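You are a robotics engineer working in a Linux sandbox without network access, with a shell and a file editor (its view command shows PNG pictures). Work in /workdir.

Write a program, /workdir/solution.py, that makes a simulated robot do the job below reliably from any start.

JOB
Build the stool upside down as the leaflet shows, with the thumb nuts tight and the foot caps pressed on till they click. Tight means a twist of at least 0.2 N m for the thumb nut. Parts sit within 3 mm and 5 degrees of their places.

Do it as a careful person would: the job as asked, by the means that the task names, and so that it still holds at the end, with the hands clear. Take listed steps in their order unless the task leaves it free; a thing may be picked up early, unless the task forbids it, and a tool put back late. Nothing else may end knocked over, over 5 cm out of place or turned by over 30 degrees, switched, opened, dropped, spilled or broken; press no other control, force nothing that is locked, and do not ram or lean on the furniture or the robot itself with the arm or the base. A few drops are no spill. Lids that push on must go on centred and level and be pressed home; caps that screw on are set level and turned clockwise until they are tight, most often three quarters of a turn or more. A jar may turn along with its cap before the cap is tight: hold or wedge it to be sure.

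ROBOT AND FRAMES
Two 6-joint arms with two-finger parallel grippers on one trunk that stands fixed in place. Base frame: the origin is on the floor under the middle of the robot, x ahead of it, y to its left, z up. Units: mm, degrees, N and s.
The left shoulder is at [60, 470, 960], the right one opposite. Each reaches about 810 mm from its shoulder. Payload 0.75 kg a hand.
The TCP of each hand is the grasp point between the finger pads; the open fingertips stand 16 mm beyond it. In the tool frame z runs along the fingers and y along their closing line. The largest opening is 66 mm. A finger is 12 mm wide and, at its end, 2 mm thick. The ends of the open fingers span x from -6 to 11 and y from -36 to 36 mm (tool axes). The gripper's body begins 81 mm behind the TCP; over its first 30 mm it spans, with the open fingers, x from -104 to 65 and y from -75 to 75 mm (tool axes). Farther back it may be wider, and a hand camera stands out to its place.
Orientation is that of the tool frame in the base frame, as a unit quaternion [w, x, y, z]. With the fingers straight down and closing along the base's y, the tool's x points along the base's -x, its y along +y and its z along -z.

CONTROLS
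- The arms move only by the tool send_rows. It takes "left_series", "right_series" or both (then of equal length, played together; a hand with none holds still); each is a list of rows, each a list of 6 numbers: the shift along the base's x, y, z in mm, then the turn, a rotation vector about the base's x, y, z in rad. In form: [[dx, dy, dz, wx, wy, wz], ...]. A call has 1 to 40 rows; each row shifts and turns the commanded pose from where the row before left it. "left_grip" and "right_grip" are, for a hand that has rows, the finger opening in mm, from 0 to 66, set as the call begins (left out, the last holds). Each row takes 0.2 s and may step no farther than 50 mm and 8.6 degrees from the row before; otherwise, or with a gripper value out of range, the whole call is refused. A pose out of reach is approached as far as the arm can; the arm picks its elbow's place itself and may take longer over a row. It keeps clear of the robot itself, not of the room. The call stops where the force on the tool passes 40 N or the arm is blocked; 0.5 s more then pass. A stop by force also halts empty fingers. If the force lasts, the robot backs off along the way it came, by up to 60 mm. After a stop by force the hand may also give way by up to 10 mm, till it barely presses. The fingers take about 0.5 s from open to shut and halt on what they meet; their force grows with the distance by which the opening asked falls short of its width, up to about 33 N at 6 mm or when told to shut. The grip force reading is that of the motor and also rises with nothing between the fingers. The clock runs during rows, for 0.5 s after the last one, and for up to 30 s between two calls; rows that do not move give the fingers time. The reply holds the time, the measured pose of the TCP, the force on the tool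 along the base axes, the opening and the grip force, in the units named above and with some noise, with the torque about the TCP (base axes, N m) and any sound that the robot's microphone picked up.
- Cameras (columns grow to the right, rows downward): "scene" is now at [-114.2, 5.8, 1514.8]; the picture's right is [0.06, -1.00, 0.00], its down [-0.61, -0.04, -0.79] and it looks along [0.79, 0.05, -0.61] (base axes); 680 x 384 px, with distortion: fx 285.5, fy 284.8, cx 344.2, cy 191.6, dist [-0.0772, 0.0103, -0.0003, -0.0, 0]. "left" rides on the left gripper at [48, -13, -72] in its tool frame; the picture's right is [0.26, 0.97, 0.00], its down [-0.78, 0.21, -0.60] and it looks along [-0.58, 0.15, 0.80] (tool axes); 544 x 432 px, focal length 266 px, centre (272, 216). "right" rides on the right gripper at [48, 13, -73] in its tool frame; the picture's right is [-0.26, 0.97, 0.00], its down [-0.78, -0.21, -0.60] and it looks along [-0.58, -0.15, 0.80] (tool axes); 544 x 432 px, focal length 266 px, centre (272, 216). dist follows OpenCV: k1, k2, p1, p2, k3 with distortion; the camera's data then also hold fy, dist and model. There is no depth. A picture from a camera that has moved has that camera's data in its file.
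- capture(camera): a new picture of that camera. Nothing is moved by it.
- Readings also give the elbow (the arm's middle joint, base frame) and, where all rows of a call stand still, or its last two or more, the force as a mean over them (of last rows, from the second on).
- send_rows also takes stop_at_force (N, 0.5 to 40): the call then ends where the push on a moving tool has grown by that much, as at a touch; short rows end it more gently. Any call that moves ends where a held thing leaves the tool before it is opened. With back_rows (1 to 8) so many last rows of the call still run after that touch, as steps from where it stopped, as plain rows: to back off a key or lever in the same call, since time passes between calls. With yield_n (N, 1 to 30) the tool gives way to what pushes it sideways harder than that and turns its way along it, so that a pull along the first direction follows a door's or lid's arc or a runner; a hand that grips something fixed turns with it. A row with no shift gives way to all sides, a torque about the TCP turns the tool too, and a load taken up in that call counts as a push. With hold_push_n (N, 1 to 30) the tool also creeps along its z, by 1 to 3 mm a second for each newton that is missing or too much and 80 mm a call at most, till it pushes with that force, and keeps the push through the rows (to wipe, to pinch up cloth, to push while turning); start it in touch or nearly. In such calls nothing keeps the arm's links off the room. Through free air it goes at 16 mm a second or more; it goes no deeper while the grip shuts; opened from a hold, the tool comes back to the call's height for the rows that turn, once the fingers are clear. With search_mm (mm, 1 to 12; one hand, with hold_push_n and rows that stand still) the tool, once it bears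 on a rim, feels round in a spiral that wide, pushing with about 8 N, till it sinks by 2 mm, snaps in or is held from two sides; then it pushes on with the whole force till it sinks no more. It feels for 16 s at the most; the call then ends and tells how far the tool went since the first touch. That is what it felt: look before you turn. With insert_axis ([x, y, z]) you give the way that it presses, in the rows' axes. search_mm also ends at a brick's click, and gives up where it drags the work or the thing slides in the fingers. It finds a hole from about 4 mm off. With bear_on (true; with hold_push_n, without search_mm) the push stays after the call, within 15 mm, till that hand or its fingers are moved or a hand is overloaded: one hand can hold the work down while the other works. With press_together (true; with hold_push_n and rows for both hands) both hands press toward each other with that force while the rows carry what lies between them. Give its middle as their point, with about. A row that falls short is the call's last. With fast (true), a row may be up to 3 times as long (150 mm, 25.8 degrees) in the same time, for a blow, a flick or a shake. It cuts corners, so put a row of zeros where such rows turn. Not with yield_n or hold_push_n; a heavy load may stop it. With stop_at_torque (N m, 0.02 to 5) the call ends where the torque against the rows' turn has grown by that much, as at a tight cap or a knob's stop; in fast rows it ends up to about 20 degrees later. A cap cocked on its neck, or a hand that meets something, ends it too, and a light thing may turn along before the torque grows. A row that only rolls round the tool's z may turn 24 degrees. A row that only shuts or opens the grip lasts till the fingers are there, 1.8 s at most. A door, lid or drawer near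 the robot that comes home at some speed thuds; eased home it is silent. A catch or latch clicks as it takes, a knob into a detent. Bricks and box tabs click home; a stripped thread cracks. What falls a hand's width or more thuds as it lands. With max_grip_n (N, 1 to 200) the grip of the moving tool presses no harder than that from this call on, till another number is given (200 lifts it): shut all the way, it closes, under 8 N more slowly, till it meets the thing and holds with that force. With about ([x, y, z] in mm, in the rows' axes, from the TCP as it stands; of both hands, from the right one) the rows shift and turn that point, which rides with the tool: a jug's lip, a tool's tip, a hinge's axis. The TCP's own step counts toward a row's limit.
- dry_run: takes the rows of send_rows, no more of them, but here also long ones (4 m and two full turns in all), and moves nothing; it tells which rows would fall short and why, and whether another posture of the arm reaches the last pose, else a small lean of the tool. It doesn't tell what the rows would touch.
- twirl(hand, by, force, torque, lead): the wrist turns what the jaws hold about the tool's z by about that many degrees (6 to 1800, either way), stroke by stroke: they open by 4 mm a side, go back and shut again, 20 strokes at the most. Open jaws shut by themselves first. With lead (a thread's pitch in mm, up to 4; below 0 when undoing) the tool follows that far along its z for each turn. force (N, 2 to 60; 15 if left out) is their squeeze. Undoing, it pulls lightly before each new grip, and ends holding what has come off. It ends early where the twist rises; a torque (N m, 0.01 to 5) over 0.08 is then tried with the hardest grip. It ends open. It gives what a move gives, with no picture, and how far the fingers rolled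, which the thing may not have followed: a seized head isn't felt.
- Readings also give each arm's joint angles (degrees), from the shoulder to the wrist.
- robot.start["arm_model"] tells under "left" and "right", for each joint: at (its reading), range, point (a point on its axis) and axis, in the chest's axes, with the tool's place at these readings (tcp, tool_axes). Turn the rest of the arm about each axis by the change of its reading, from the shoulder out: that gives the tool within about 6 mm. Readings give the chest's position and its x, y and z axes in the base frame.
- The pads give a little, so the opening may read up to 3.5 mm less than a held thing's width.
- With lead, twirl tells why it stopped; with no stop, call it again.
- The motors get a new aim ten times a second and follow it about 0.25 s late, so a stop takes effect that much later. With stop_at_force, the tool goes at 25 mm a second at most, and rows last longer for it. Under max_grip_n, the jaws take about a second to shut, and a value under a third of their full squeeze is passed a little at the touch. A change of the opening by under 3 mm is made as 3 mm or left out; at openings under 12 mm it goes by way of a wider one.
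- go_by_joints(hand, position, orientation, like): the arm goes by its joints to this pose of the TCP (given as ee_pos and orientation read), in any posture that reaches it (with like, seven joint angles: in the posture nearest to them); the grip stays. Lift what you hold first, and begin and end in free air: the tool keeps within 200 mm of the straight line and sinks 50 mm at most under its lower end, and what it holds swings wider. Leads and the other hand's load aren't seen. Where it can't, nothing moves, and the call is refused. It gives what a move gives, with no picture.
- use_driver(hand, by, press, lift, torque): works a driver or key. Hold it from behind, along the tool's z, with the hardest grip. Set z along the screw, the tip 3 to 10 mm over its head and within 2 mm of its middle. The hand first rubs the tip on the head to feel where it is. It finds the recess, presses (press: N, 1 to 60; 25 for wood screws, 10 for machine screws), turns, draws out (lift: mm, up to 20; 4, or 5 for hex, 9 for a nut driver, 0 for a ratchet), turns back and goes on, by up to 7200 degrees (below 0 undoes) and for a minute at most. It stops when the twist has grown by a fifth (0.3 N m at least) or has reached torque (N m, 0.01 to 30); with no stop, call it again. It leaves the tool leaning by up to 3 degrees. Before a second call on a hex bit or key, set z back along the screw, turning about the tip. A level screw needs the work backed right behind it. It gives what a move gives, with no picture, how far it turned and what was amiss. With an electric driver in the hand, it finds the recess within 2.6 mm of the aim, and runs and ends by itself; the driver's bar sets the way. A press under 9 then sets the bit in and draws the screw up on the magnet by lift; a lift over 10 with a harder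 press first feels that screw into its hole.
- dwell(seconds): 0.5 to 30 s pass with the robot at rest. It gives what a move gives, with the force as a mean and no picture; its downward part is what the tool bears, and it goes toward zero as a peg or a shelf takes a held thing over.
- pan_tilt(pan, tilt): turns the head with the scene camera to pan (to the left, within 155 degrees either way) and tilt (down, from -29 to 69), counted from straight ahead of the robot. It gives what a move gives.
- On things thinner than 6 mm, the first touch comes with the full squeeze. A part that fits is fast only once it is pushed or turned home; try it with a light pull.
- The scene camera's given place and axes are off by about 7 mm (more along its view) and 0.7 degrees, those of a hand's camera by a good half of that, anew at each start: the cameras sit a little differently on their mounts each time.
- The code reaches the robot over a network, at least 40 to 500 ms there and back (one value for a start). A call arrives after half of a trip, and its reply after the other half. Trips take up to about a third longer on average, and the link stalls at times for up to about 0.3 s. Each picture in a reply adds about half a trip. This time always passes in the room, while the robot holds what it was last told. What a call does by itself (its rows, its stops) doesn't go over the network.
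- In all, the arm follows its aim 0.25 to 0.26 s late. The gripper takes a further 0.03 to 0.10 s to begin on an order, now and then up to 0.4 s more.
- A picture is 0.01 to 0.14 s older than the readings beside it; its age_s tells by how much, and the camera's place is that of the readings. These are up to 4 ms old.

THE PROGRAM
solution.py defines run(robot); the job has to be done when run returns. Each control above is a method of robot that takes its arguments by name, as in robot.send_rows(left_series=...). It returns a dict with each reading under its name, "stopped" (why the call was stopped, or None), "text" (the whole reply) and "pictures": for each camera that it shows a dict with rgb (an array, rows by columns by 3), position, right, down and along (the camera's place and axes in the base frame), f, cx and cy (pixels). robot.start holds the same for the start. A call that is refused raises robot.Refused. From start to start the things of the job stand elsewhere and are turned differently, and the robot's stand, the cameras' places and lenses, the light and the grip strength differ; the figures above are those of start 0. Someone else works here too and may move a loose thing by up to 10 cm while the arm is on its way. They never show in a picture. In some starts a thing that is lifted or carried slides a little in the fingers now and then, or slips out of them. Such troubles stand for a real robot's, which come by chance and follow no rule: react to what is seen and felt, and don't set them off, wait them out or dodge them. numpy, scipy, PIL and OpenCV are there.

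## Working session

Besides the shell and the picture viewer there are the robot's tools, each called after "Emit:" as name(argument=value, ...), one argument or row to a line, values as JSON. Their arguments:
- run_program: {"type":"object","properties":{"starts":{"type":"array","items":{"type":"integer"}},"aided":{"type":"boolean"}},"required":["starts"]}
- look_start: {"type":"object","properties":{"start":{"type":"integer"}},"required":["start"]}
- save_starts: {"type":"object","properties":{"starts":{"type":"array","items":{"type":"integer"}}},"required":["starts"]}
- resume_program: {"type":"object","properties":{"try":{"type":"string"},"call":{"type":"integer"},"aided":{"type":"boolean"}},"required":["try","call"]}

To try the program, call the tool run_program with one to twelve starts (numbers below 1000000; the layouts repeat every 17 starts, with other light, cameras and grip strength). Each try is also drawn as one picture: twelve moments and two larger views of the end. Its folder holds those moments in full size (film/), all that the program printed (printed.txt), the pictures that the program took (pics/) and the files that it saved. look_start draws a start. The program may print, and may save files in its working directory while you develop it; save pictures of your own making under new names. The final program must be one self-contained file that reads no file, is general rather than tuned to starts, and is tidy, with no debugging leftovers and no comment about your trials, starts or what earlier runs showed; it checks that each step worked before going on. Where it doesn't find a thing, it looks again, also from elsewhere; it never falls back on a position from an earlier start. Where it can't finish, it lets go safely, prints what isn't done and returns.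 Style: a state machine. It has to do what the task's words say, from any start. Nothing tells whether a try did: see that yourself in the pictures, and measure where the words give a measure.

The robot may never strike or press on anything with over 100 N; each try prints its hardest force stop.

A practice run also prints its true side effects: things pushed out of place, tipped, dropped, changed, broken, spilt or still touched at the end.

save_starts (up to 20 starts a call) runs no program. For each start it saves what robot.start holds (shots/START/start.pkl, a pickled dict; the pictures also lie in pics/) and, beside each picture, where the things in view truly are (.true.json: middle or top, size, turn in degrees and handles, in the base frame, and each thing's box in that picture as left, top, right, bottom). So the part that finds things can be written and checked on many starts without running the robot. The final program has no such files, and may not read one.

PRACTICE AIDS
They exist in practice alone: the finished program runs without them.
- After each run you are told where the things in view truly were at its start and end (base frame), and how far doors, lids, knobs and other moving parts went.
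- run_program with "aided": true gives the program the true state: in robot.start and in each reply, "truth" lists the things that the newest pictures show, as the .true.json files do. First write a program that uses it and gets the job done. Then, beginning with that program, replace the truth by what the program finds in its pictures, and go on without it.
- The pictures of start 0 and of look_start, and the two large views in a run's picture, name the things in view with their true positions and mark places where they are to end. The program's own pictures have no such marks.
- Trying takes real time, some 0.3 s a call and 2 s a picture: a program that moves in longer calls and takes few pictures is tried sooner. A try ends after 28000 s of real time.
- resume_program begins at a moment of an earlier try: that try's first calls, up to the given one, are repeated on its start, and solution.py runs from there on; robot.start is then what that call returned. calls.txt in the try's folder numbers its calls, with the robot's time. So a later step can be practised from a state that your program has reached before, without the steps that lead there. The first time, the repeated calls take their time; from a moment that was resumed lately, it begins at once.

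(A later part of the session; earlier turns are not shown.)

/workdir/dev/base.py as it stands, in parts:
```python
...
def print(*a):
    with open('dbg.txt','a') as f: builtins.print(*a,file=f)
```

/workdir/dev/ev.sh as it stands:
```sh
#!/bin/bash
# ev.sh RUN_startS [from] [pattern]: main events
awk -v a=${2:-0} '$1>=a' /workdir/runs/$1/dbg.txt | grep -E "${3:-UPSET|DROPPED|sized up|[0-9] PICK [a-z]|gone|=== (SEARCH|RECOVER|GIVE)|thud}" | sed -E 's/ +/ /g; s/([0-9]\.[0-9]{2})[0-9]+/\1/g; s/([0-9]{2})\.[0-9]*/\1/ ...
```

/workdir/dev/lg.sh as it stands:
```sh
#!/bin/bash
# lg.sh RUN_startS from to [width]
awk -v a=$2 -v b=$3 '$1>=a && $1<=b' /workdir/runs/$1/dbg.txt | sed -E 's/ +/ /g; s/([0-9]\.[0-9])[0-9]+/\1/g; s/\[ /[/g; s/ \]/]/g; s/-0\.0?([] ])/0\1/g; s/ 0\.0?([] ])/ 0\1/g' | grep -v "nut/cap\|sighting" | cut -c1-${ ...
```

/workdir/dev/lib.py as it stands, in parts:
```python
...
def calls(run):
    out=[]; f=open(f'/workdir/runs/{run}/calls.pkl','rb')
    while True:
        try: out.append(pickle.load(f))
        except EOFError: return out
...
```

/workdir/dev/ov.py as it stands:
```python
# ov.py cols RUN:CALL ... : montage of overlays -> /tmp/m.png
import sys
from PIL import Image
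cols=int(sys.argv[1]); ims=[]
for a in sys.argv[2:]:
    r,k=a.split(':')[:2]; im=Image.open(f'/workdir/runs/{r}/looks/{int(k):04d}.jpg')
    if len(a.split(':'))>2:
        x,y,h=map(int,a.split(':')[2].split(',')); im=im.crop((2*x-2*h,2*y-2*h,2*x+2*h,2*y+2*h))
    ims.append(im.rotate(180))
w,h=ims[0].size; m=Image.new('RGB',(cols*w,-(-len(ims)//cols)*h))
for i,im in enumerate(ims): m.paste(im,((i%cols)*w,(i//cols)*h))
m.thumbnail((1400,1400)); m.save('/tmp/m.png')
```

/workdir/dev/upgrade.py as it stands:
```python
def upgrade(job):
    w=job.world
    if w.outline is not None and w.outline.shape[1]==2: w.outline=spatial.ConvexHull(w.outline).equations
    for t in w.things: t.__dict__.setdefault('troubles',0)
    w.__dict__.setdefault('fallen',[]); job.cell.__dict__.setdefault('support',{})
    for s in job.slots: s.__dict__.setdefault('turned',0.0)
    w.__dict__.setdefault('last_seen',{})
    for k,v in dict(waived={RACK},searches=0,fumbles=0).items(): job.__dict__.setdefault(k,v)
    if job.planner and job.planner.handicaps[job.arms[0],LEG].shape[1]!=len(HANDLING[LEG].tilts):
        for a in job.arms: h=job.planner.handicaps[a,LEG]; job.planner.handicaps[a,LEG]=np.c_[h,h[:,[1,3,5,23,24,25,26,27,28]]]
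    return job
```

View /tmp/m.png

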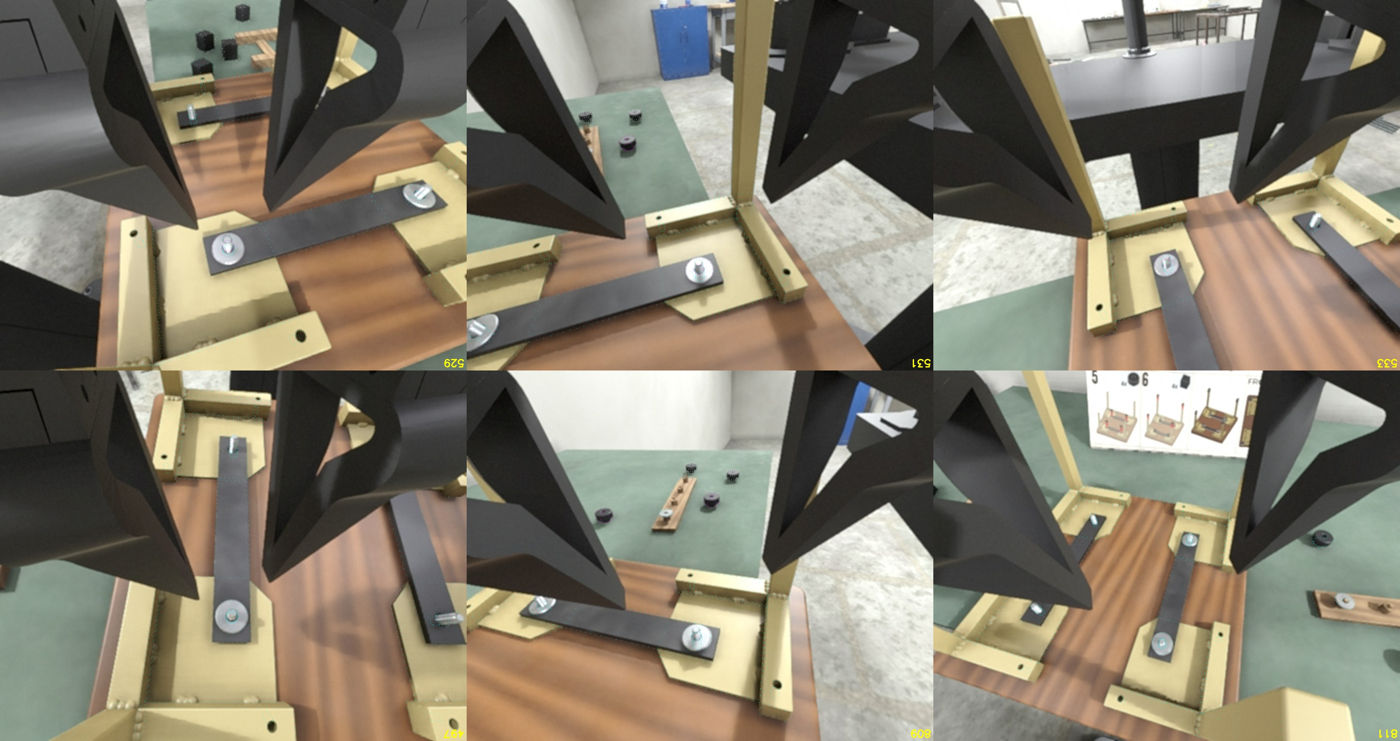

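```bash
cd /workdir; cat dev/relook.py | head -30; cat src/c_fit.py src/e_parts.py | cut -c1-200; sed -n 60,146p src/f_belief.py
```

```text
exec(open('/workdir/dev/lib.py').read())
import copy
def setup(run,call):
    ks=sorted(int(os.path.basename(f)[:-4]) for f in glob.glob(f'/workdir/runs/{run}/states/*.pkl'))
    k=max(k for k in ks if k<call); job=load_job(run,k); C=calls(run)
    rep=[r for c,n,kw,r in C if c<call and 'left_ee_pos' in r][-1]
    for arm in job.arms: arm.read(rep)
    name=next(kw['camera'] for c,n,kw,r in C if c==call)
    arm=next(a for a in job.arms if a.name==name)
    return job,arm,arm.develop(pic_at(run,call))
if __name__=='__main__':
  run=sys.argv[1]
  for call in map(int,sys.argv[2:]):
    for s,a in ((0.6,0.12),(2,0.4),(4,0.8)):
        job,arm,p=setup(run,call); before=arm.place; cam=arm.camera.place
        b=arm.block[LOCAL]; job.belief.cov[b,b]+=spread(s,a)**2
        near=[t for t in job.world.things if t.shape and np.linalg.norm(t.place.t-p.pose.t)<400+150*(t.kind is SEAT) and p.shows(p.project(t.place(t.kind.inside)),-40).any()]
        sup=job.belief.fit(p,arm.camera,near,near)
        print(call,s,D(arm.place.minus(before)).round(1),' '.join('%s %.2f'%(t.kind.name[:4],v) for t,v in sup.items()),'q',arm.q.round())


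# ---------------------------------------------------------------- fitting shapes to pictures

class Edges:
    """Points on a shape's edges, each with the line in a picture on which it was found."""

    def __init__(self, picture, shape, pose, reach, screens=(), step=3.0):
        eye = pose.inv(picture.pose.t)
        found = [self._sample(part, eye, picture.f / step) for part in shape]
        self.part = np.concatenate([np.full(len(f[0]), k) for k, f in enumerate(found)])
        self.edge, self.along, self.points, tangents, self.outline = (np.concatenate(c) for c in zip(*found))
        world = pose(self.points)
        self.pixels = picture.project(world)
        keep = picture.shows(self.pixels) & (picture.pose.inv(world)[:, 2] > 15)
        for other, place in [(shape, pose), *screens]:
            index = np.flatnonzero(keep)
            local, other_eye = place.inv(world[index]), place.inv(picture.pose.t)
            for part in other:
                if isinstance(part, Solid):
                    keep[index[part.hides(local, other_eye)]] = False
        ahead = picture.project(pose(self.points + 0.05 * tangents))
        normals = unit((ahead - self.pixels)[:, ::-1] * (1, -1))
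        inward = np.array([part.centre for part in shape])[self.part] - self.points
        inward = picture.project(pose(self.points + 0.05 * unit(inward))) - self.pixels
        self.normals = normals * -np.sign(np.sum(normals * inward, 1))[:, None]
        self.shift, self.weight = np.zeros((2, len(world)))
        self.slack = np.maximum(0.55 * picture.f / np.linalg.norm(self.points - eye, axis=1), 1)
        self._keep(keep)
        paints = np.array([part.paint for part in shape])[self.part]
        for paint in np.unique(paints):
            k = paints == paint
            self.shift[k], self.weight[k] = picture.seek(self.pixels[k], self.normals[k], self.outline[k], paint, reach)
        self.expected = len(self.points)
        self.rims = [(paint, self.points[k], self.normals[k]) for paint in np.unique(paints) for k in [self.outline & (paints == paint)]]
        self._keep(self.weight > 0.05)
        self.pixels = self.pixels + self.normals * self.shift[:, None]

    @staticmethod
    def _sample(part, eye, density):
        index, outline = part.edges(eye)
        a, b = part.starts[index], part.ends[index]
        length = np.minimum(np.linalg.norm(unit(a - eye) - unit(b - eye), axis=1) * density, 60)
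        ends = np.cumsum(length)
        total = length.sum()
        count = max(int(total), min(int(2.5 * total), 20))
        marks = (np.arange(count) + 0.5) * total / max(count, 1)
        k = np.searchsorted(ends, marks)
        along = 1 - (ends[k] - marks) / length[k]
        return index[k], along, a[k] + along[:, None] * (b - a)[k], unit(b - a)[k], outline[k]

    def _keep(self, keep):
        for name in ("part", "edge", "along", "points", "outline", "pixels", "normals", "shift", "weight", "slack"):
            setattr(self, name, getattr(self, name)[keep])

    def misfit(self, picture, pose, camera=None):
        return np.sum((picture.project(pose(self.points), camera) - self.pixels) * self.normals, 1)

    def support(self, picture, pose):
        """The share of the edges in view that the picture bears out."""
        return np.sum((abs(self.misfit(picture, pose)) < self.slack) & (self.weight > 0.2)) / max(self.expected, 1)

    def closeness(self, picture, pose):
        """Like the support, but the higher the nearer and the clearer the edges are."""
        return np.sum(np.sqrt(self.weight) * np.exp(-(self.misfit(picture, pose) / (0.6 * self.slack)) ** 2)) / self.expected

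    def equations(self, picture, pose, scale):
        """Normal equations for a shift and turn of the shape; a common thickening of its outline is left free."""
        world = pose(self.points)
        seen = picture.pose.inv(world)
        slope = np.c_[self.normals, -np.sum(self.normals * seen[:, :2], 1) / seen[:, 2]] * picture.f / seen[:, 2:]
        slope = slope @ picture.pose.r.T
        rows = np.c_[slope, np.cross(world - pose.t, slope), self.outline]
        misfit = self.misfit(picture, pose)
        scale = np.maximum(scale, 0.44 * self.slack)
        weight = self.weight / (1 + (misfit / scale) ** 2) / (0.6 * np.maximum(scale, 0.5)) ** 2
        weight *= (1 + len(weight) / 12) ** -0.6
        normal, pull = rows.T @ (rows * weight[:, None]), rows.T @ (weight * misfit)
        share = normal[:6, 6] / (normal[6, 6] + 0.25 ** -2)
        return normal[:6, :6] - np.outer(share, normal[6, :6]), pull[:6] - share * pull[6]


# ---------------------------------------------------------------- the parts

SEAT_HALF, SEAT_TOP, STUD_TOP, STUD_AT, POST_AT = 150.0, 22.0, 42.0, 70.0, 125.0
POST_TOP, PLATE_TOP, STRAP_TOP, WASHER_TOP, NUT_TOP, CAP_TOP, CAP_DEPTH = 178.0, 3.0, 5.0, 2.0, 17.0, 24.0, 18.0
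REST_TOP, PEG_TOP, PEGS = 14.0, 18.0, (-75, -25, 25, 75)
PLATE_HOLE = np.array([55.0, 55.0, 0.0])
CORNERS = np.array([(-1, -1), (1, -1), (1, 1), (-1, 1)])
STUDS = np.c_[CORNERS * STUD_AT, np.full(4, 33.0)]


class Kind:
    """A kind of thing: its shape, the boxes that it fills, points inside and outside by which it is spotted,
    and, if it is small, the ways it can come to lie after a fall (leans, each with the span of its headings)."""

    def __init__(self, name, period, boxes, shape=(), paint=None, inside=(), outside=(), leans=()):
        self.name, self.period, self.shape, self.paint = name, period, shape, paint
        self.boxes = np.array(boxes, float).reshape(-1, 3, 2)
        self.inside, self.outside = (np.vstack(p) if p else None for p in (inside, outside))
        self.corners = np.vstack([grid(*box) for box in self.boxes])
        self.hull = np.vstack([part.corners for part in shape if isinstance(part, Solid)] or [self.corners])
        self.middle = (self.corners.min(0) + self.corners.max(0)) / 2
        self.radius = np.linalg.norm((self.corners - self.middle)[:, :2], axis=1).max()
        self.stances = [about(2, np.arange(0, span, 15)) @ about(1, lean) for lean, span in leans]
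        self.small, self.blot_height = bool(leans), min(self.middle[2], 35)
        self.least_support = 0.2 if paint == "black" else 0.3


def seat_kind():
    levels = [(2, 0), (0, 2), (0, SEAT_TOP - 2), (2, SEAT_TOP)]
    shape = [Solid([(rounded_square(SEAT_HALF - inset, 12 - inset), z) for inset, z in levels], "wood")]
    boxes = [(-SEAT_HALF, SEAT_HALF, -SEAT_HALF, SEAT_HALF, 0, SEAT_TOP)]
    for x, y in CORNERS * STUD_AT:
        shape.append(turned([(3, SEAT_TOP), (3, STUD_TOP - 0.8), (2.2, STUD_TOP)], "steel", (x, y), 16))
        boxes.append((x - 3, x + 3, y - 3, y + 3, SEAT_TOP, STUD_TOP))
    for corner, place in itertools.product(CORNERS, ((125, 49), (49, 125))):
        shape.append(turned([(2, SEAT_TOP), (2, 29), (0.8, 31)], "steel", corner * place, 8))
    return Kind("seat", 90, boxes, shape, "wood", [along(rounded_square(142, 12), SEAT_TOP, 40), along(circle(50), SEAT_TOP, 8)],
                [along(rounded_square(165, 20), 11, 40)])


def leg_kind():
    plate = np.array([[8, 8], [82, 8], [82, 66], [66, 82], [8, 82]], float)
    shape = [prism(rounded_square(8, 1.2, 2), 0, POST_TOP, "gold"),
             prism(oblong(8, 88, -7.8, 7.8), 0, 15.8, "gold"), prism(oblong(-7.8, 7.8, 8, 88), 0, 15.8, "gold"),
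             prism(plate, 0, PLATE_TOP, "gold"), Hole(circle(3.4, PLATE_HOLE[:2]), PLATE_TOP, "gold"),
             Hole(circle(2.3, (76, 0)), 16, "gold"), Hole(circle(2.3, (0, 76)), 16, "gold")]
    boxes = [(-8, 8, -8, 8, 0, POST_TOP), (8, 88, -8, 8, 0, 16), (-8, 8, 8, 88, 0, 16), (8, 82, 8, 82, 0, PLATE_TOP)]
    inside = [grid([0], [0], range(30, 171, 10)), along(oblong(0, 73, 0, 73), 6, 20), along(circle(18, (38, 38)), 6, 4)]
    outside = [along(oblong(-22, 98, -22, 98), 6, 28), grid((-15, 15), (-15, 15), (90, 130, 170))]
    return Kind("leg", 360, boxes, shape, "gold", inside, outside)


SEAT, LEG = seat_kind(), leg_kind()
STRAP = Kind("strap", 180, (-85, 85, -12, 12, 0, STRAP_TOP),
             [prism(oblong(-85, 85, -12, 12), 0, STRAP_TOP, "black", False),
              *(Hole(circle(4.4, (x, 0)), STRAP_TOP, "black") for x in (-STUD_AT, STUD_AT))],
             "black", [along(oblong(-80, 80, -7, 7), 4, 30)], [along(oblong(-93, 93, -20, 20), 4, 40)])
WASHER = Kind("washer", 0, (-9, 9, -9, 9, 0, WASHER_TOP),
              [turned([(10, 0), (10, WASHER_TOP)], "steel"), Hole(circle(3.5), WASHER_TOP, "steel"), Hole(circle(3.5), 0, "steel", -1)],
              "steel", [along(circle(7), 2, 12)], [along(circle(14), 2, 16)], ((0, 1), (20, 360), (55, 360), (90, 180)))
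NUT = Kind("nut", 0, (-12, 12, -12, 12, 0, NUT_TOP),
           [turned([(12, 5), (12.9, 6), (12.9, NUT_TOP - 1), (12, NUT_TOP)], "black"), turned([(7.5, 0), (7.5, 5)], "black"),
            Hole(circle(3.7), NUT_TOP, "black"), Hole(circle(3.5), 0, "black", -1)],
           "black", [along(circle(9), 12, 12), along(circle(4), 12, 4)], [along(circle(23), 12, 20)],
           ((0, 1), (15, 360), (42, 360), (90, 360), (135, 360), (165, 360), (180, 1)))
CAP = Kind("cap", 90, (-11, 11, -11, 11, 0, CAP_TOP),
           [Solid([(oblong(-half, half, -half, half), z) for half, z in ((11, 0), (11, CAP_TOP - 2), (9.5, CAP_TOP))], "black", True),
            Hole(oblong(-8.5, 8.5, -8.5, 8.5), 0, "black", -1)],
           "black", [NUT.inside], [NUT.outside], ((0, 90), (15, 360), (75, 360), (90, 360), (105, 360), (165, 360), (180, 90)))
RACK = Kind("washer board", 180, [(-100, 100, -18, 18, 0, 6), *((x - 4, x + 4, -4, 4, 0, 21) for x in PEGS)],
            [prism(oblong(-100, 100, -18, 18), 0, 6, "wood", False)],
            "wood", [along(oblong(-95, 95, -12, 12), 6, 30)], [along(oblong(-110, 110, -28, 28), 6, 40)])
REST = Kind("strap rest", 180, [(x - 7, x + 7, -30, 30, 0, REST_TOP) for x in (-46, 46)])
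LEAFLET = Kind("leaflet", 360, [(15 * k, 130 - 15 * k, -212, 212, 100 * k, 100 * k + 100) for k in range(3)], (), "steel",
               [grid([3], np.linspace(-200, 200, 21), [8]), grid([10], (-204, -198, 198, 204), [30])],
               [grid([-12], np.linspace(-200, 200, 21), [0]), grid([10], (-232, -222, 222, 232), [30])])
        """How the thing moves in the camera's view with each entry."""
        origin = thing.place.t
        return thing.rates(origin, len(self.cov)) - camera.rates(origin, len(self.cov))

    def blur(self, thing, camera, picture, cov):
        """By how many pixels the thing may be off in the picture."""
        rates = self.between(thing, camera)
        place, local = thing.place, rates @ cov @ rates.T
        points = place(np.vstack([part.starts[::max(len(part.starts) // 6, 1)] for part in thing.shape[:4]]))
        points = points[picture.shows(picture.project(points), -150)]
        worst = 0.0
        for point in points:
            lever = carried(np.eye(3), point - place.t)[:3]
            worst = max(worst, np.sqrt(np.trace(lever @ local @ lever.T) / 2) / max(np.linalg.norm(point - picture.pose.t), 60))
        return worst * picture.f

    def fit(self, picture, camera, things, screens, least=0.0):
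        """Fits the things to the picture and learns from those that it bears out. Returns their support."""
        support = {}
        while things:
            total, cov, found = self._converge(picture, camera, things, screens)
            support.update({t: e.support(picture, t.place) for t, e in found.items() if e.expected >= 12})
            doubted = [t for t in things if t in support and support[t] < max(t.kind.least_support, least)]
            if not doubted:
                self.cov = (cov + cov.T) / 2
                break
            self.correct(-total)
            picture.pose = camera.place
            things = [t for t in things if t not in doubted]
        return support

    def _converge(self, picture, camera, things, screens):
        total, cov = np.zeros(len(self.cov)), self.cov
        widest = {t: 26.0 for t in things}
        for stage in range(7):
            reach = {t: float(np.clip(round(2.5 * self.blur(t, camera, picture, cov) + 1.5), 2 + (stage == 0), widest[t])) for t in things}
            if stage:
                reach = {t: max(reach[t], round(0.35 * widest[t])) for t in things}
            widest = {t: max(2.0, round(0.7 * reach[t])) for t in things}
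            found = {}
            for t in things:
                others = [(s.shape, s.place) for s in screens if s is not t]
                found[t] = Edges(picture, t.shape, t.place, reach[t], others)
            used = [t for t in things if found[t].expected >= 12 and len(found[t].points) >= 5]
            if not used:
                break
            for step in range(3):
                rates = np.vstack([self.between(t, camera) for t in used])
                scales = [reach[t] * (0.4, 0.28, 0.22)[step] for t in used]
                normals, pulls = zip(*(found[t].equations(picture, t.place, s) for t, s in zip(used, scales)))
                normal, lead = linalg.block_diag(*normals), self.cov @ rates.T
                gain = np.linalg.solve(np.eye(len(rates)) + rates @ lead @ normal, lead.T).T
                change = gain @ (normal @ rates @ total - np.concatenate(pulls))
                self.correct(change - total)
                total, picture.pose = change, camera.place
            cov = self.cov - gain @ normal @ lead.T
            if max(reach.values()) <= 2:
                break
        return total, cov, found


class Thing:
    """Something with a pose relative to what bears it: the table, the seat or a hand."""

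    def __init__(self, pose, bearer=None, kind=None):
        self.kind, self.pose, self.bearer = kind, pose, bearer
        self.loose, self.clarity, self.troubles = True, 0.0, 0

    @property
    def shape(self):
        return self.kind.shape

    @property
    def place(self):
        return self.bearer.place * self.pose if self.bearer else self.pose

    @property
    def tipped(self):
        return self.place.lean > (12 if self.kind.small else 4)

    def correct(self, change):
        self.pose = self.pose.nudged(change)

    def rates(self, point, size):
        rates = self.bearer.rates(point, size) if self.bearer else np.zeros((6, size))
        rates[:, self.block] += carried(self.bearer.place.r if self.bearer else np.eye(3), point - self.place.t)
        return rates
```

```bash
cd /workdir; dev/ev.sh 032_start4 560 "UPSET|[0-9] PICK [a-z]|sized up|=== (GIVE|SEARCH|RECOVER)|CHECK [a-z]|thud| down |entered|gripped|gone|new " | cut -c1-110 | head -70
```

```text
 561 981 down [-0.97 -1.07 0.62] 2.1
 564 986 === CHECK 
 565 986 CHECK washer 0.78 [-0.03 -0.23 -0.97 -0.27 0.35 -0.04]
 565 986 PICK washer [428 -425 758] right cost 0.8 tilt 0 to [327 -113 770] slot
 573 1003 gripped washer 18 30 [0.23 -0.07 -0.95 -0.3 0.42 0.69]
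 576 1011 UPSET FIT ('dropped the washer')
 580 1016 === RECOVER 
 588 1045 sized up washer 0.47 0.77 lean 55 [327 -147 761]
 588 1045 PICK washer [326 -147 761] right cost 37 tilt 96 to [395 -147 771] spot
 591 1063 UPSET PICK ('the washer is not seen clearly')
 595 1070 PICK washer [326 -147 761] right cost 39 tilt 96 to [395 -147 771] spot
 599 1082 UPSET PICK ('the washer is not seen clearly')
 603 1088 === RECOVER 
 611 1121 sized up washer 0.59 0.96 lean 0 [329 -148 766]
 611 1121 PICK washer [329 -148 765] right cost 0.6 tilt 5 to [335 25 770] slot
 620 1141 gripped washer 18 31 [0.87 1.49 0.74 -0.14 0.09 0.52]
 635 1164 entered [0.24 1.03 8.96] 0.4
 635 1164 down [0.24 1.03 8.96] 0.4
 638 1170 === CHECK 
 639 1170 CHECK washer 0.35 [-0.2 0.13 -1.14 0.03 0.02 0.13]
 641 1175 CHECK again washer 0.42 [-0.47 0.22 -2.13 0.13 -0.1 -0.04]
 643 1181 CHECK again washer 0.00 [-0.52 0.24 -2.12 0.12 -0.1 -0.06]
 643 1181 UPSET CHECK ('the washer does not sit right')
 647 1187 === RECOVER 
 898 2045 gone cap [639 421 740] 0.42 0.21
 908 2078 sized up washer 0.19 0.46 lean 55 [636 417 756]
 935 2167 sized up washer 0.12 0.28 lean 90 [634 415 757]
 968 2279 === SEARCH 
 972 2293 new cap [639 422 740] 55 0.52
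 979 2314 PICK washer [437 -376 758] right cost 0.7 tilt 0 to [328 -113 770] slot
 991 2334 gripped washer 18 30 [-0.9 -0.33 -0.08 -0.07 1.29 0.46]
1003 2351 entered [0.33 0.21 7.88] 0.4
1004 2354 down [0.13 0.19 4.92] 0.4
1007 2359 === CHECK 
1008 2359 CHECK washer 0.97 [-1.32 1.04 -0.87 -0.3 -0.71 -0.11]
1008 2359 PICK washer [446 -326 758] right cost 1.0 tilt 0 to [335 27 770] slot
1020 2380 gripped washer 18 31 [0.09 -1.11 0.17 -0.5 1.09 0.23]
1047 2420 entered [-0.54 -0.24 7.23] 1.8
1049 2424 down [0.17 -1.19 4.01] 1.9
1052 2429 === CHECK 
1053 2429 CHECK washer 0.57 [0.1 -1.26 -0.08 -0.18 -0.33 0.01]
1053 2429 === SEARCH 
1060 2450 === RECOVER 
1069 2491 sized up washer 0.38 0.76 lean 20 [341 46 770]
1069 2491 PICK washer [341 45 769] left cost 0.6 tilt 15 to [385 13 764] spot
1073 2509 UPSET PICK ('the washer is not seen clearly')
1077 2516 PICK washer [342 50 767] left cost 0.8 tilt 22 to [387 33 764] spot
1087 2544 gripped washer 18 30 [-2.26 -2.95 2.64 -0.58 -0.21 -0.15]
1089 2546 UPSET PICK ('the washer has slipped in the fingers')
1099 2562 === RECOVER 
1108 2589 sized up washer 0.51 0.85 lean 55 [383 37 758]
1108 2589 PICK washer [382 38 757] left cost 18 tilt 74 to [387 34 769] spot
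1111 2610 UPSET PICK ('the washer is not seen clearly')
1115 2616 PICK washer [382 38 757] left cost 21 tilt 74 to [387 34 769] spot
1117 2625 UPSET PICK ('the washer is not seen clearly')
1121 2632 === RECOVER 
1130 2659 sized up washer 0.53 0.80 lean 55 [383 37 758]
1130 2659 PICK washer [383 38 757] left cost 20 tilt 74 to [387 34 769] spot
1133 2680 UPSET PICK ('the washer is not seen clearly')
1137 2686 PICK washer [382 38 757] left cost 22 tilt 74 to [387 34 769] spot
1139 2696 UPSET PICK ('the washer is not seen clearly')
1143 2703 === RECOVER 
1152 2733 sized up washer 0.50 0.86 lean 0 [385 35 763]
1152 2733 PICK washer [385 35 762] left cost 2.7 tilt 15 to [476 18 770] slot
1164 2762 gripped washer 18 31 [2.16 1.31 1.4 -0.57 -0.6 -0.23]
1185 2789 entered [-1.92 0.94 10] 12
1189 2796 down [0.39 -0.53 5.17] 13
1192 2801 === CHECK 
1193 2801 CHECK washer 0.79 [0.1 -0.64 -0.72 -0.83 0.46 -0.28]
1193 2801 PICK nut [608 -469 740] right cost 0.9 tilt 0 to [468 -121 772] slot
```

```bash
cd /workdir; dev/ev.sh 032_start5 640 "UPSET|[0-9] PICK [a-z]|sized up|=== (GIVE|SEARCH|RECOVER|TIGH)|CHECK [a-z]|thud| down |entered|gone|new " | cut -c1-110 | head -60; echo;  dev/ev.sh 032_start2 760 "UPSET|[0-9] PICK [a-z]|sized up|=== (GIVE|SEARCH|RECOVER|TIGH)|CHECK [a-z]|thud| down |entered|gone|new " | cut -c1-110 | head -60
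```

```text
 662 972 PICK nut [483 -298 739] right cost 2.5 tilt 15 to [495 -20 771] slot
 683 999 entered [0.27 -0.13 6.46] 1.3
 686 1002 down [1.23 0.79 6.53] 1.6
 689 1006 === CHECK 
 690 1006 CHECK nut 0.60 [0.55 -0.11 6.02 0.34 -1.48 -0.15]
 690 1006 === TIGHTEN 
 715 1040 UPSET TIGHTEN ('lost hold of the nut')
 719 1045 === RECOVER 
 728 1073 sized up nut 0.29 0.53 lean 180 [504 -55 771]
 728 1073 PICK nut [504 -55 779] left cost 35 tilt 135 to [429 138 777] spot
 746 1112 === RECOVER 
 754 1130 sized up nut 0.22 0.39 lean 90 [425 131 772]
 921 1635 sized up nut 0.11 0.18 lean 180 [806 355 758]
 940 1678 sized up nut 0.14 0.34 lean 90 [876 -49 737]
1024 1921 PICK nut [549 -210 739] right cost 2.2 tilt 15 to [495 -20 771] slot
1044 1954 entered [-1.77 -1.95 7.07] 8.0
1045 1955 down [0.9 0.94 7.08] 8.1
1048 1959 === CHECK 
1049 1959 CHECK nut 0.22 [0.42 -1.17 5.47 0.33 -0.49 0.]
1051 1966 CHECK again nut 0.36 [0.59 -2.85 4.79 1.79 -1.5 -0.05]
1053 1972 CHECK again nut 0.38 [1.77 -3.23 -0.14 2.28 -0.71 -0.2]
1053 1972 UPSET CHECK ('the nut does not sit right')
1057 1978 === RECOVER 
1067 2007 sized up nut 0.24 0.42 lean 90 [515 -21 778]
1074 2029 sized up nut 0.27 0.50 lean 90 [426 132 773]
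1074 2029 PICK nut [429 140 773] left cost 11 tilt 60 to [425 151 763] spot
1097 2074 === RECOVER 
1105 2091 sized up nut 0.33 0.54 lean 0 [428 151 768]
1105 2091 PICK nut [428 151 760] left cost 0.2 tilt 0 to [494 119 771] slot
1123 2122 entered [1.22 0.21 5.38] 0.5
1127 2126 down [1.04 0.22 4.12] 0.6
1130 2131 === CHECK 
1131 2131 CHECK nut 0.48 [0.28 -0.29 5.22 0.44 0.21 -0.16]
1131 2131 === TIGHTEN 
1207 2288 PICK nut [269 -225 739] right cost 3.1 tilt 15 to [496 -20 771] slot
1230 2319 entered [0.93 0.71 7.25] 0.4
1232 2322 down [1.75 0.65 6.51] 0.4
1235 2326 === CHECK 
1236 2326 CHECK nut 0.35 [-0.25 -0.36 3.97 -0.22 0.95 -0.24]
1238 2332 CHECK again nut 0.55 [-1.36 0.03 6.67 -0.06 -1.47 -0.41]
1238 2332 === TIGHTEN 
1384 2569 === SEARCH 
1392 2597 === RECOVER 
1410 2650 sized up nut 0.23 0.43 lean 90 [518 -34 776]
1410 2650 PICK nut [510 -31 776] right cost 31 tilt 114 to [423 -61 776] spot
1433 2695 === RECOVER 
1441 2718 sized up nut 0.28 0.50 lean 90 [423 -69 773]
1441 2718 PICK nut [421 -61 773] right cost 10 tilt 50 to [425 -54 762] spot
1460 2760 === RECOVER 
1469 2781 sized up nut 0.38 0.63 lean 0 [428 -54 769]
1469 2781 PICK nut [428 -54 760] left cost 3.8 tilt 20 to [354 117 771] slot
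1492 2814 entered [-0.08 -0.14 6.84] 0.7
1493 2816 down [0.13 -0.02 6.88] 0.7
1496 2820 === CHECK 
1497 2820 CHECK nut 0.65 [-0.41 -0.09 4.27 0.23 -0.01 -0.09]
1497 2820 === TIGHTEN 

 761 1372 === CHECK 
 762 1372 CHECK washer 0.67 [0.64 -0.77 -0.36 -0.09 0.22 -0.07]
 762 1372 PICK nut [531 -366 740] right cost 1.5 tilt 10 to [497 -55 772] slot
 785 1414 entered [0.48 0.2 7.11] 3.4
 785 1414 down [0.48 0.2 7.11] 3.4
 788 1418 === CHECK 
 789 1418 CHECK nut 0.38 [0.95 0.27 2.73 0.67 0.56 0.17]
 791 1426 CHECK again nut 0.37 [1.43 0.33 1.84 -0.31 1.5 0.12]
 793 1430 CHECK again nut 0.25 [0.69 0.93 3.37 -1.2 2.37 0.23]
 793 1430 UPSET CHECK ('the nut does not sit right')
 797 1435 === RECOVER 
 806 1459 sized up nut 0.31 0.57 lean 0 [529 -51 769]
 806 1459 PICK nut [422 -408 740] right cost 1.9 tilt 10 to [499 -55 772] slot
 828 1494 entered [0.28 -0.3 5.66] 1.1
 830 1497 down [0.09 -0.12 5.63] 1.3
 833 1501 === CHECK 
 834 1501 CHECK nut 0.42 [0.22 -0.29 5.61 1.02 -0.67 0.14]
 836 1507 CHECK again nut 0.48 [0.31 -0.06 5.67 0.98 -1.11 -0.]
 836 1507 === TIGHTEN 
 942 1695 PICK nut [409 -309 740] right cost 0.7 tilt 0 to [359 -54 772] slot
 960 1720 entered [-0.12 -0.7 5.89] 2.1
 961 1721 down [-0.32 -0.75 5.09] 2.2
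 964 1726 === CHECK 
 965 1726 CHECK nut 0.58 [2.83 0.2 5.72 0.63 -0.4 0.9]
 965 1726 === TIGHTEN 
1044 1872 PICK nut [401 -179 740] right cost 3.1 tilt 20 to [360 86 772] slot
1063 1903 entered [-0.2 1.44 7.13] 0.2
1065 1906 down [0.21 0.74 6.89] 0.3
1068 1909 === CHECK 
1069 1909 CHECK nut 0.52 [1.09 0.3 4.12 0.33 -0.13 0.8]
1069 1909 === TIGHTEN 
1144 2074 PICK nut [536 -45 759] right cost 9.5 tilt 25 to [433 38 762] spot
1164 2108 PICK nut [435 40 762] left cost 0.4 tilt 5 to [502 90 772] slot
1177 2141 UPSET FIT ('the nut has slipped in the fingers')
1186 2153 PICK nut [434 60 762] left cost 0.4 tilt 5 to [502 90 772] slot
1206 2181 entered [0.14 0.19 6.98] 0.6
1208 2184 down [0.53 -0.4 1.57] 0.7
1216 2190 entered [-1.22 1.09 4.63] 0.6
1217 2191 down [-0.35 -0.07 1.09] 1.4
1227 2199 entered [0.55 -0.39 5.4] 0.6
1228 2200 down [0.89 -0.95 1.36] 0.8
1236 2206 entered [-1.82 0.12 6.83] 0.5
1237 2208 down [-0.69 -0.89 3.48] 1.4
1248 2217 entered [-1.14 0.8 4.71] 1.0
1249 2218 down [-0.01 -0.18 3.11] 1.0
1251 2221 UPSET FIT ('the nut does not go on')
1261 2232 === RECOVER 
1269 2255 sized up nut 0.26 0.43 lean 180 [433 100 770]
1269 2255 PICK nut [433 100 778] left cost 31 tilt 140 to [436 148 777] spot
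1288 2294 === RECOVER 
1300 2328 sized up nut 0.21 0.42 lean 90 [427 153 767]
1300 2328 PICK nut [427 162 767] left cost 14 tilt 65 to [433 142 764] spot
1319 2361 === RECOVER 
1329 2388 sized up nut 0.19 0.36 lean 90 [434 146 775]
1379 2501 sized up nut 0.18 0.32 lean 90 [492 165 749]
1387 2527 sized up nut 0.10 0.26 lean 90 [486 331 747]
1397 2559 sized up nut 0.17 0.29 lean 90 [486 160 763]
1417 2637 gone cap [405 233 740] 0.16 0.11
1421 2649 gone cap [402 -239 739] 0.28 -0.03
1436 2695 sized up cap 0.15 0.30 lean 75 [486 162 767]
```

```bash
cd /workdir; cat dev/harness.py | head -70; bash dev/lg.sh 032_start2 771 794 175
```

```text
# ---- development harness (not part of the final program)
import pickle, builtins, time, sys, types, os, traceback
np.set_printoptions(precision=2,suppress=True,linewidth=250)
RESUME=None; STOP_AT=None
class _S: calls=0; pics=0; now=0.; truth=[]; looks=0; cpu=0.
def dbg(*a):
    with open('dbg.txt','a') as f: builtins.print('%4d %6.1f'%(_S.calls,_S.now),*a,file=f)
def extra(r): return [l for l in r['text'].split('\n') if l and not l.startswith(('left_','right_','time','chest','head','stops so far')) and 'joints allow a turn' not in l]
def dbg_look(cell,p,near,support):
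    os.makedirs('looks',exist_ok=True)
    k=2; im=cv2.resize(np.clip(255*(p.rgb/255)**.75,0,255).astype('uint8'),None,fx=k,fy=k,interpolation=cv2.INTER_CUBIC)
    for t in cell.world.things:
        if not t.shape: continue
        pts=[]
        for part in t.shape:
            pts.append(Edges._sample(part,t.place.inv(p.pose.t),p.f/5.)[2])
        W=t.place(np.vstack(pts)); W=W[p.pose.inv(W)[:,2]>15]
        if not len(W): continue
        u=p.project(W); u=((u[p.shows(u)]+.5)*k).astype(int); s=support.get(t)
        im[u[:,1],u[:,0]]=(255,255,255) if s is None else (0,255,255) if s>.45 else (255,0,255)
    cv2.putText(im,str(_S.calls),(5,25),0,.8,(255,255,0),2)
    cv2.imwrite('looks/%04d.jpg'%_S.calls,im[...,::-1],[cv2.IMWRITE_JPEG_QUALITY,88])
class Tap:
    def __init__(s,robot):
        s._r=robot; s.start=robot.start; s.Refused=robot.Refused; pickle.dump(robot.start,open('start.pkl','wb'))
    def __getattr__(s,name):
        if name.startswith('_'): raise AttributeError(name)
        f=getattr(s._r,name)
        def call(**kw):
            try: r=f(**kw)
            except s.Refused as e: _S.calls+=1; dbg('    >> REFUSED',name,e); raise
            _S.calls+=1; _S.now=r.get('time',_S.now)
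            if r.get('truth'): _S.truth=r['truth']
            keep={k:v for k,v in r.items() if k!='pictures'}
            if name=='capture': keep['pictures']={c:{k:(cv2.imencode('.png',v)[1] if k=='rgb' and KEEP_PICS else None if k=='rgb' else v) for k,v in d.items()} for c,d in r['pictures'].items()}
            with open('calls.pkl','ab') as fh: pickle.dump((_S.calls,name,kw,keep),fh)
            if name not in('capture','dry_run') and extra(r): dbg('    >>',name,extra(r))
            return r
        return call
KEEP_PICS=False
class _P(pickle.Pickler):
    def persistent_id(s,o):
        if isinstance(o,Tap): return ('robot',)
        if isinstance(o,type) and globals().get(o.__name__) is o and not o.__module__.startswith(('scipy','numpy')): return ('g',o.__name__)
        if isinstance(o,enum.Enum): return ('e',type(o).__name__,o.name)
        if isinstance(o,Kind): return ('g',next(k for k,v in globals().items() if v is o))
def save_state(obj,tag=''):
    os.makedirs('states',exist_ok=True)
    obj.cell.picture=None
    with open('states/%d.pkl'%_S.calls,'wb') as f: _P(f).dump((_S.calls,_S.now,obj))
    dbg('===',tag,'cpu %.0f'%time.process_time(),time.strftime('%H:%M:%S'))
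    if STOP_AT and STOP_AT(obj): obj.state=State.GIVE_UP; obj.give_up=lambda:State.GIVE_UP
def save_views(job,thing,pictures,point):
    os.makedirs('views',exist_ok=True); job.cell.picture=None
    pics=[(p.rgb.astype('uint8'),p.f,p.centre,p.pose,p.cast,p.blocked) for p in pictures]
    with open('views/%d.pkl'%_S.calls,'wb') as f: _P(f).dump((job,thing,pics,point,_S.truth))
def load_state(path,robot):
    class U(pickle.Unpickler):
        def persistent_load(s,i): return robot if i[0]=='robot' else globals()[i[1]] if i[0]=='g' else globals()[i[1]][i[2]]
    _S.calls,_S.now,obj=U(open(path,'rb')).load(); return obj
def resume(robot):
    exec(open('/workdir/dev/upgrade.py').read(),globals())
    job=upgrade(load_state(RESUME,robot))
    if 'PATCH' in globals(): PATCH(job)
    job.run()
def D(t): return t*[1,1,1,57.3,57.3,57.3]
 771 1394.2 follow r 5 miss [0 -0.1 -0.2 0.1 0 0] F [0.6 0.7 -2.2]
 772 1394.2 in hand 0.2 -> 0.3 [-4.7 -1. 4.4 3.0 -7.3 0.4]
 772 1394.2 look r [-0.1 -0.1 0 0 0 0.0] wash 0.4 nut 0.3 nut 0.2 | held 0.2 [0 0 -0.1 0 0 0]
 772 1394.2 === FIT cpu 139 03:48:51
 772 1394.2 route r to [492.4 -56.9 831.8] q [47. 50. 55. -6. 67. -145.] length 649 least gap 18.1
 773 1403.7 follow r 18 miss [0.0 0.1 0.2 -0.1 0 0.0] F [-4.6 -6.1 -0.3]
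 774 1403.7 look r [0 -0.2 -0.2 0.3 0 0] seat 0.6 wash 0 leg 0.5 leg 0.4 stra 0.4 stra 0.2 wash 0.4 nut 0.6 wash 0.7 wash 0.1 leg 0.6 | held 0.5 [-0.1 0.1 0.4 -0.3 -0.5 0]
 775 1406.2 follow r 4 miss [0 0.4 -0.5 0 0.6 0] F [0.7 0.5 1.7]
 776 1406.2 in hand 0.5 -> 0.7 [-4.9 -1.9 4.1 5.6 -8.5 2.2]
 776 1406.2 look r [0.0 0.1 0 0.1 0 0] seat 0.5 wash 0 leg 0.5 leg 0.5 stra 0.5 stra 0.2 nut 0.6 wash 0.8 wash 0.1 leg 0.8 | held 0.6 [-4.7 -2.0 4.2 5.8 -7.6 2.2]
 777 1408.0 follow r 1 miss [0.0 -0.1 0.5 0.1 -0.2 0] F [2.4 2.5 -2.5]
 777 1408.0 joints [4.9 -1.3 5.7 -3.6 -9.4 1.2] got [4.0 -2.3 3.3 -1.4 -2.2 1.5]
 778 1409.0 follow r 1 miss [0 0 -0.2 0.2 0.3 0] F [3.1 3.7 -0.8]
 778 1409.0 joints [0.9 0.9 2.3 -2.1 -7.1 -0.2] got [1.3 0.7 3.5 -0.9 -1.4 1.1]
 779 1410.0 follow r 1 miss [0. -0.1 0.1 0 -0.2 0.3] F [5.4 5.5 -1.3]
 779 1410.0 joints [-0.4 0.2 -1.2 -1.1 -5.7 -1.3] got [0.4 0.5 -0.2 -0.6 -1.1 0.6]
 780 1410.0 look r [-0.2 -0.1 -0.1 0.1 0 0] seat 0.5 leg 0.6 leg 0.6 stra 0.4 stra 0.2 nut 0.6 wash 0.7 leg 0.7 | held 0.6 [0.0 0 0.2 0 0.5 0.1]
 780 1410.0 feel [1.0 1.1 7.4 0.6 4.0 1.8] pent [-1. -0.9 -2.0]
 781 1411.5 nudge [-1.0 -1.1 -2.5 0 0. 0] by [-1.4 -0.7 -2.4] exp [-1.0 -1.1 -2.4 0 0.0 0] got [-1.5 -2.2 -2.3 0 0 0]
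 781 1411.5 feel [-0.5 -1.0 5.0 0.6 4.0 1.7] pent [-0.1 0.4 -0.2]
 782 1412.5 nudge [0.5 1.0 -1.6 0 0. 0] by [1.3 -1.4 -5.2] exp [0.5 1. -1.3 0.3 -0.2 0.2] got [0.3 0.3 -2.0 0.2 -0.2 0]
 782 1412.5 feel [-0.1 -0.7 2.9 0.8 3.8 1.8] pent [0.0 0.1 0]
 783 1413.5 nudge [0.1 0.7 -0.8 0 0. 0] by [0.9 -1.2 -2.5] exp [0.2 0.5 -0.8 0.1 -0.1 0.1] got [0.3 0.6 -0.7 0.2 -0.1 0]
 783 1413.5 feel [0.2 0 2.2 1.1 3.6 1.8] pent [0.0 0 0]
 784 1414.5 nudge [-0.2 0 -6.2 0 0. 0] by [-0.9 -1.3 -10.4] exp [-0.1 -0.1 -5.1 0.3 -0.3 0.1] got [0 -0.6 -4.7 0.1 -0.3 0]
 784 1414.5 feel [0.2 -0.6 -2.4 1.3 3.3 1.8] pent [-0.2 -0.1 -0.9]
 785 1414.5 look r [0.2 0.1 0.1 0 0 0] seat 0.3 leg 0.6 leg 0.6 stra 0.5 stra 0.2 nut 0.6 wash 0.7 leg 0.8 | held 0.6 [0.0 0 0.0 0.1 0.2 0.1]
 785 1414.5 entered [0.4 0.2 7.1] 3.4
 785 1414.5 lower [0.4 0.2 1.1 1.4 3.1 1.8] pent [-0.2 -1.4 -2.6] F [1.8 4.1 -1.]
 785 1414.5 down [0.4 0.2 7.1] 3.4
 788 1418.9 follow r 5 miss [0 -0.1 0 0.1 -0.2 0] F [5.2 4.5 -0.5]
 788 1418.9 === CHECK cpu 142 03:49:16
 789 1418.9 look r [0 -0.4 -0.2 0 0 0] seat 0.4 wash 0 leg 0.6 leg 0.6 stra 0.5 stra 0.7 wash 0.3 nut 0.3 wash 0.6 leg 0.6
 789 1418.9 CHECK nut 0.3 [0.9 0.2 2.7 0.6 0.5 0.1]
 789 1418.9 route r to [447.9 -55.2 927.5] q [53. 37. 61. -13. 74. 56.] length 283 least gap 20.8
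 790 1426.8 follow r 9 miss [0.1 -0.1 0 -0.1 0.1 0] F [2.5 3.6 -1.3]
 791 1426.8 look r [0.1 0.2 0.5 0 -0.1 0] seat 0.3 wash 0.7 leg 0.6 stra 0.4 wash 0.8 nut 0.8 nut 0.3 leg 0.5 cap 0.0
 791 1426.8 CHECK again nut 0.3 [1.4 0.3 1.8 -0.3 1.5 0.1]
 791 1426.8 route r to [473.8 -99.2 926.7] q [42. 30. 73. 5. 62. -20.] length 122 least gap 43.5
 792 1430.3 follow r 5 miss [0.1 -0.4 0.4 -0.2 -0.3 0.1] F [3.5 3.3 0.4]
 793 1430.3 look r [0.1 0.2 0 0.1 -0.1 0] seat 0.6 leg 0.4 leg 0.7 stra 0.4 stra 0.5 wash 0.7 wash 0.6 nut 0.2 leg 0.7
 793 1430.3 CHECK again nut 0.2 [0.6 0.9 3.3 -1.2 2.3 0.2]
 793 1430.3 UPSET CHECK Upset('the nut does not sit right')
 793 1430.3 === REGROUP cpu 144 03:49:30
```

```bash
cd /workdir; cat > dev/tr.py <<'E'
# tr.py RUN from to name x y : truth of the thing of this name nearest to x y, per call
import sys,pickle,numpy as np
run,a,b,name=sys.argv[1],int(sys.argv[2]),int(sys.argv[3]),sys.argv[4]; at=np.array(list(map(float,sys.argv[5:7])))
f=open(f'/workdir/runs/{run}/calls.pkl','rb'); last=None
while True:
    try: c,n,kw,r=pickle.load(f)
    except EOFError: break
    if a<=c<=b and r.get('truth'):
        T=[t for t in r['truth'] if name in t['name']] if isinstance(r['truth'],list) else []
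        if T:
            t=min(T,key=lambda t:np.linalg.norm(np.array(t.get('middle',t.get('top')))[:2]-at))
            s={k:v for k,v in t.items() if k not in('name','box','handles')}
            if s!=last: print(c,n,s)
            last=s
E
python3 dev/tr.py 032_start2 762 797 nut 500 -55; python3 dev/ov.py 3 032_start2:770 032_start2:772 032_start2:776 032_start2:780 032_start2:785 032_start2:789
```

```text
Traceback (most recent call last):
  File "/workdir/dev/tr.py", line 11, in <module>
    t=min(T,key=lambda t:np.linalg.norm(np.array(t.get('middle',t.get('top')))[:2]-at))
  File "/workdir/dev/tr.py", line 11, in <lambda>
    t=min(T,key=lambda t:np.linalg.norm(np.array(t.get('middle',t.get('top')))[:2]-at))
                                        ~~~~~~~~~~~~~~~~~~~~~~~~~~~~~~~~~~~~~~^^^^
IndexError: too many indices for array: array is 0-dimensional, but 1 were indexed
Traceback (most recent call last):
  File "/workdir/dev/ov.py", line 6, in <module>
    r,k=a.split(':')[:2]; im=Image.open(f'/workdir/runs/{r}/looks/{int(k):04d}.jpg')
                             ~~~~~~~~~~^^^^^^^^^^^^^^^^^^^^^^^^^^^^^^^^^^^^^^^^^^^^^
FileNotFoundError: [Errno 2] No such file or directory: '/workdir/runs/032_start2/looks/0770.jpg'
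```

View /tmp/m.png

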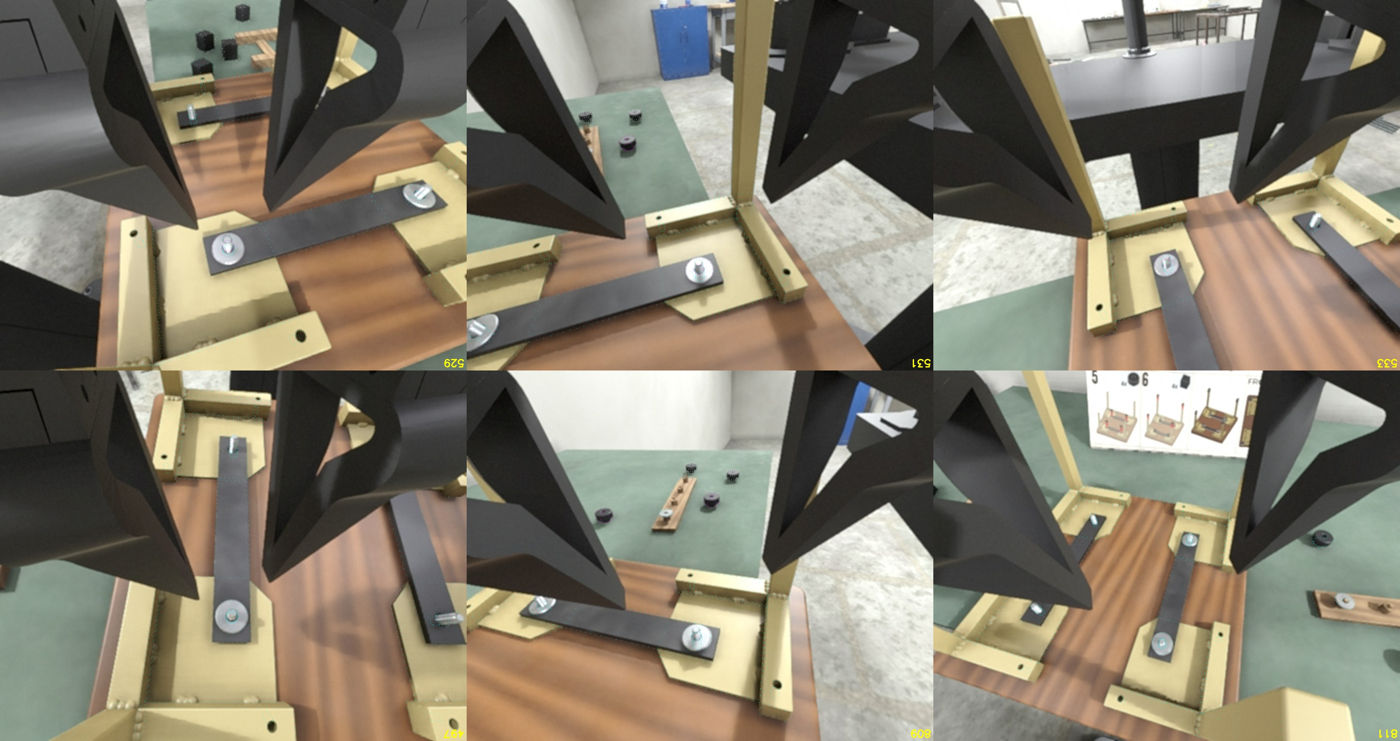

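```bash
cd /workdir; python3 - <<'E'
import pickle
f=open('/workdir/runs/032_start2/calls.pkl','rb')
while True:
    c,n,kw,r=pickle.load(f)
    if c==785: print([t for t in r['truth'] if 'nut' in t['name']]); break
E
python3 dev/ov.py 3 032_start2:772:272,216,200 032_start2:776:272,216,200 032_start2:780:272,216,200 032_start2:785:272,216,200 032_start2:789:272,216,200 032_start2:791:272,216,200
```

```text
[{'name': 'thumb nut', 'centre': [388.0, -309.0, 748.0], 'size': [26.0, 26.0, 17.0], 'yaw': 63.0, 'tilt': 0, 'foot_top_z': [740.0, 757.0]}, {'name': 'thumb nut', 'centre': [402.0, -408.0, 748.0], 'size': [26.0, 26.0, 17.0], 'yaw': -42.0, 'tilt': 0, 'foot_top_z': [740.0, 757.0]}, {'name': 'thumb nut', 'centre': [481.0, -55.0, 793.0], 'size': [26.0, 26.0, 17.0], 'yaw': -115.0, 'tilt': 6, 'foot_top_z': [783.0, 803.0]}]
```

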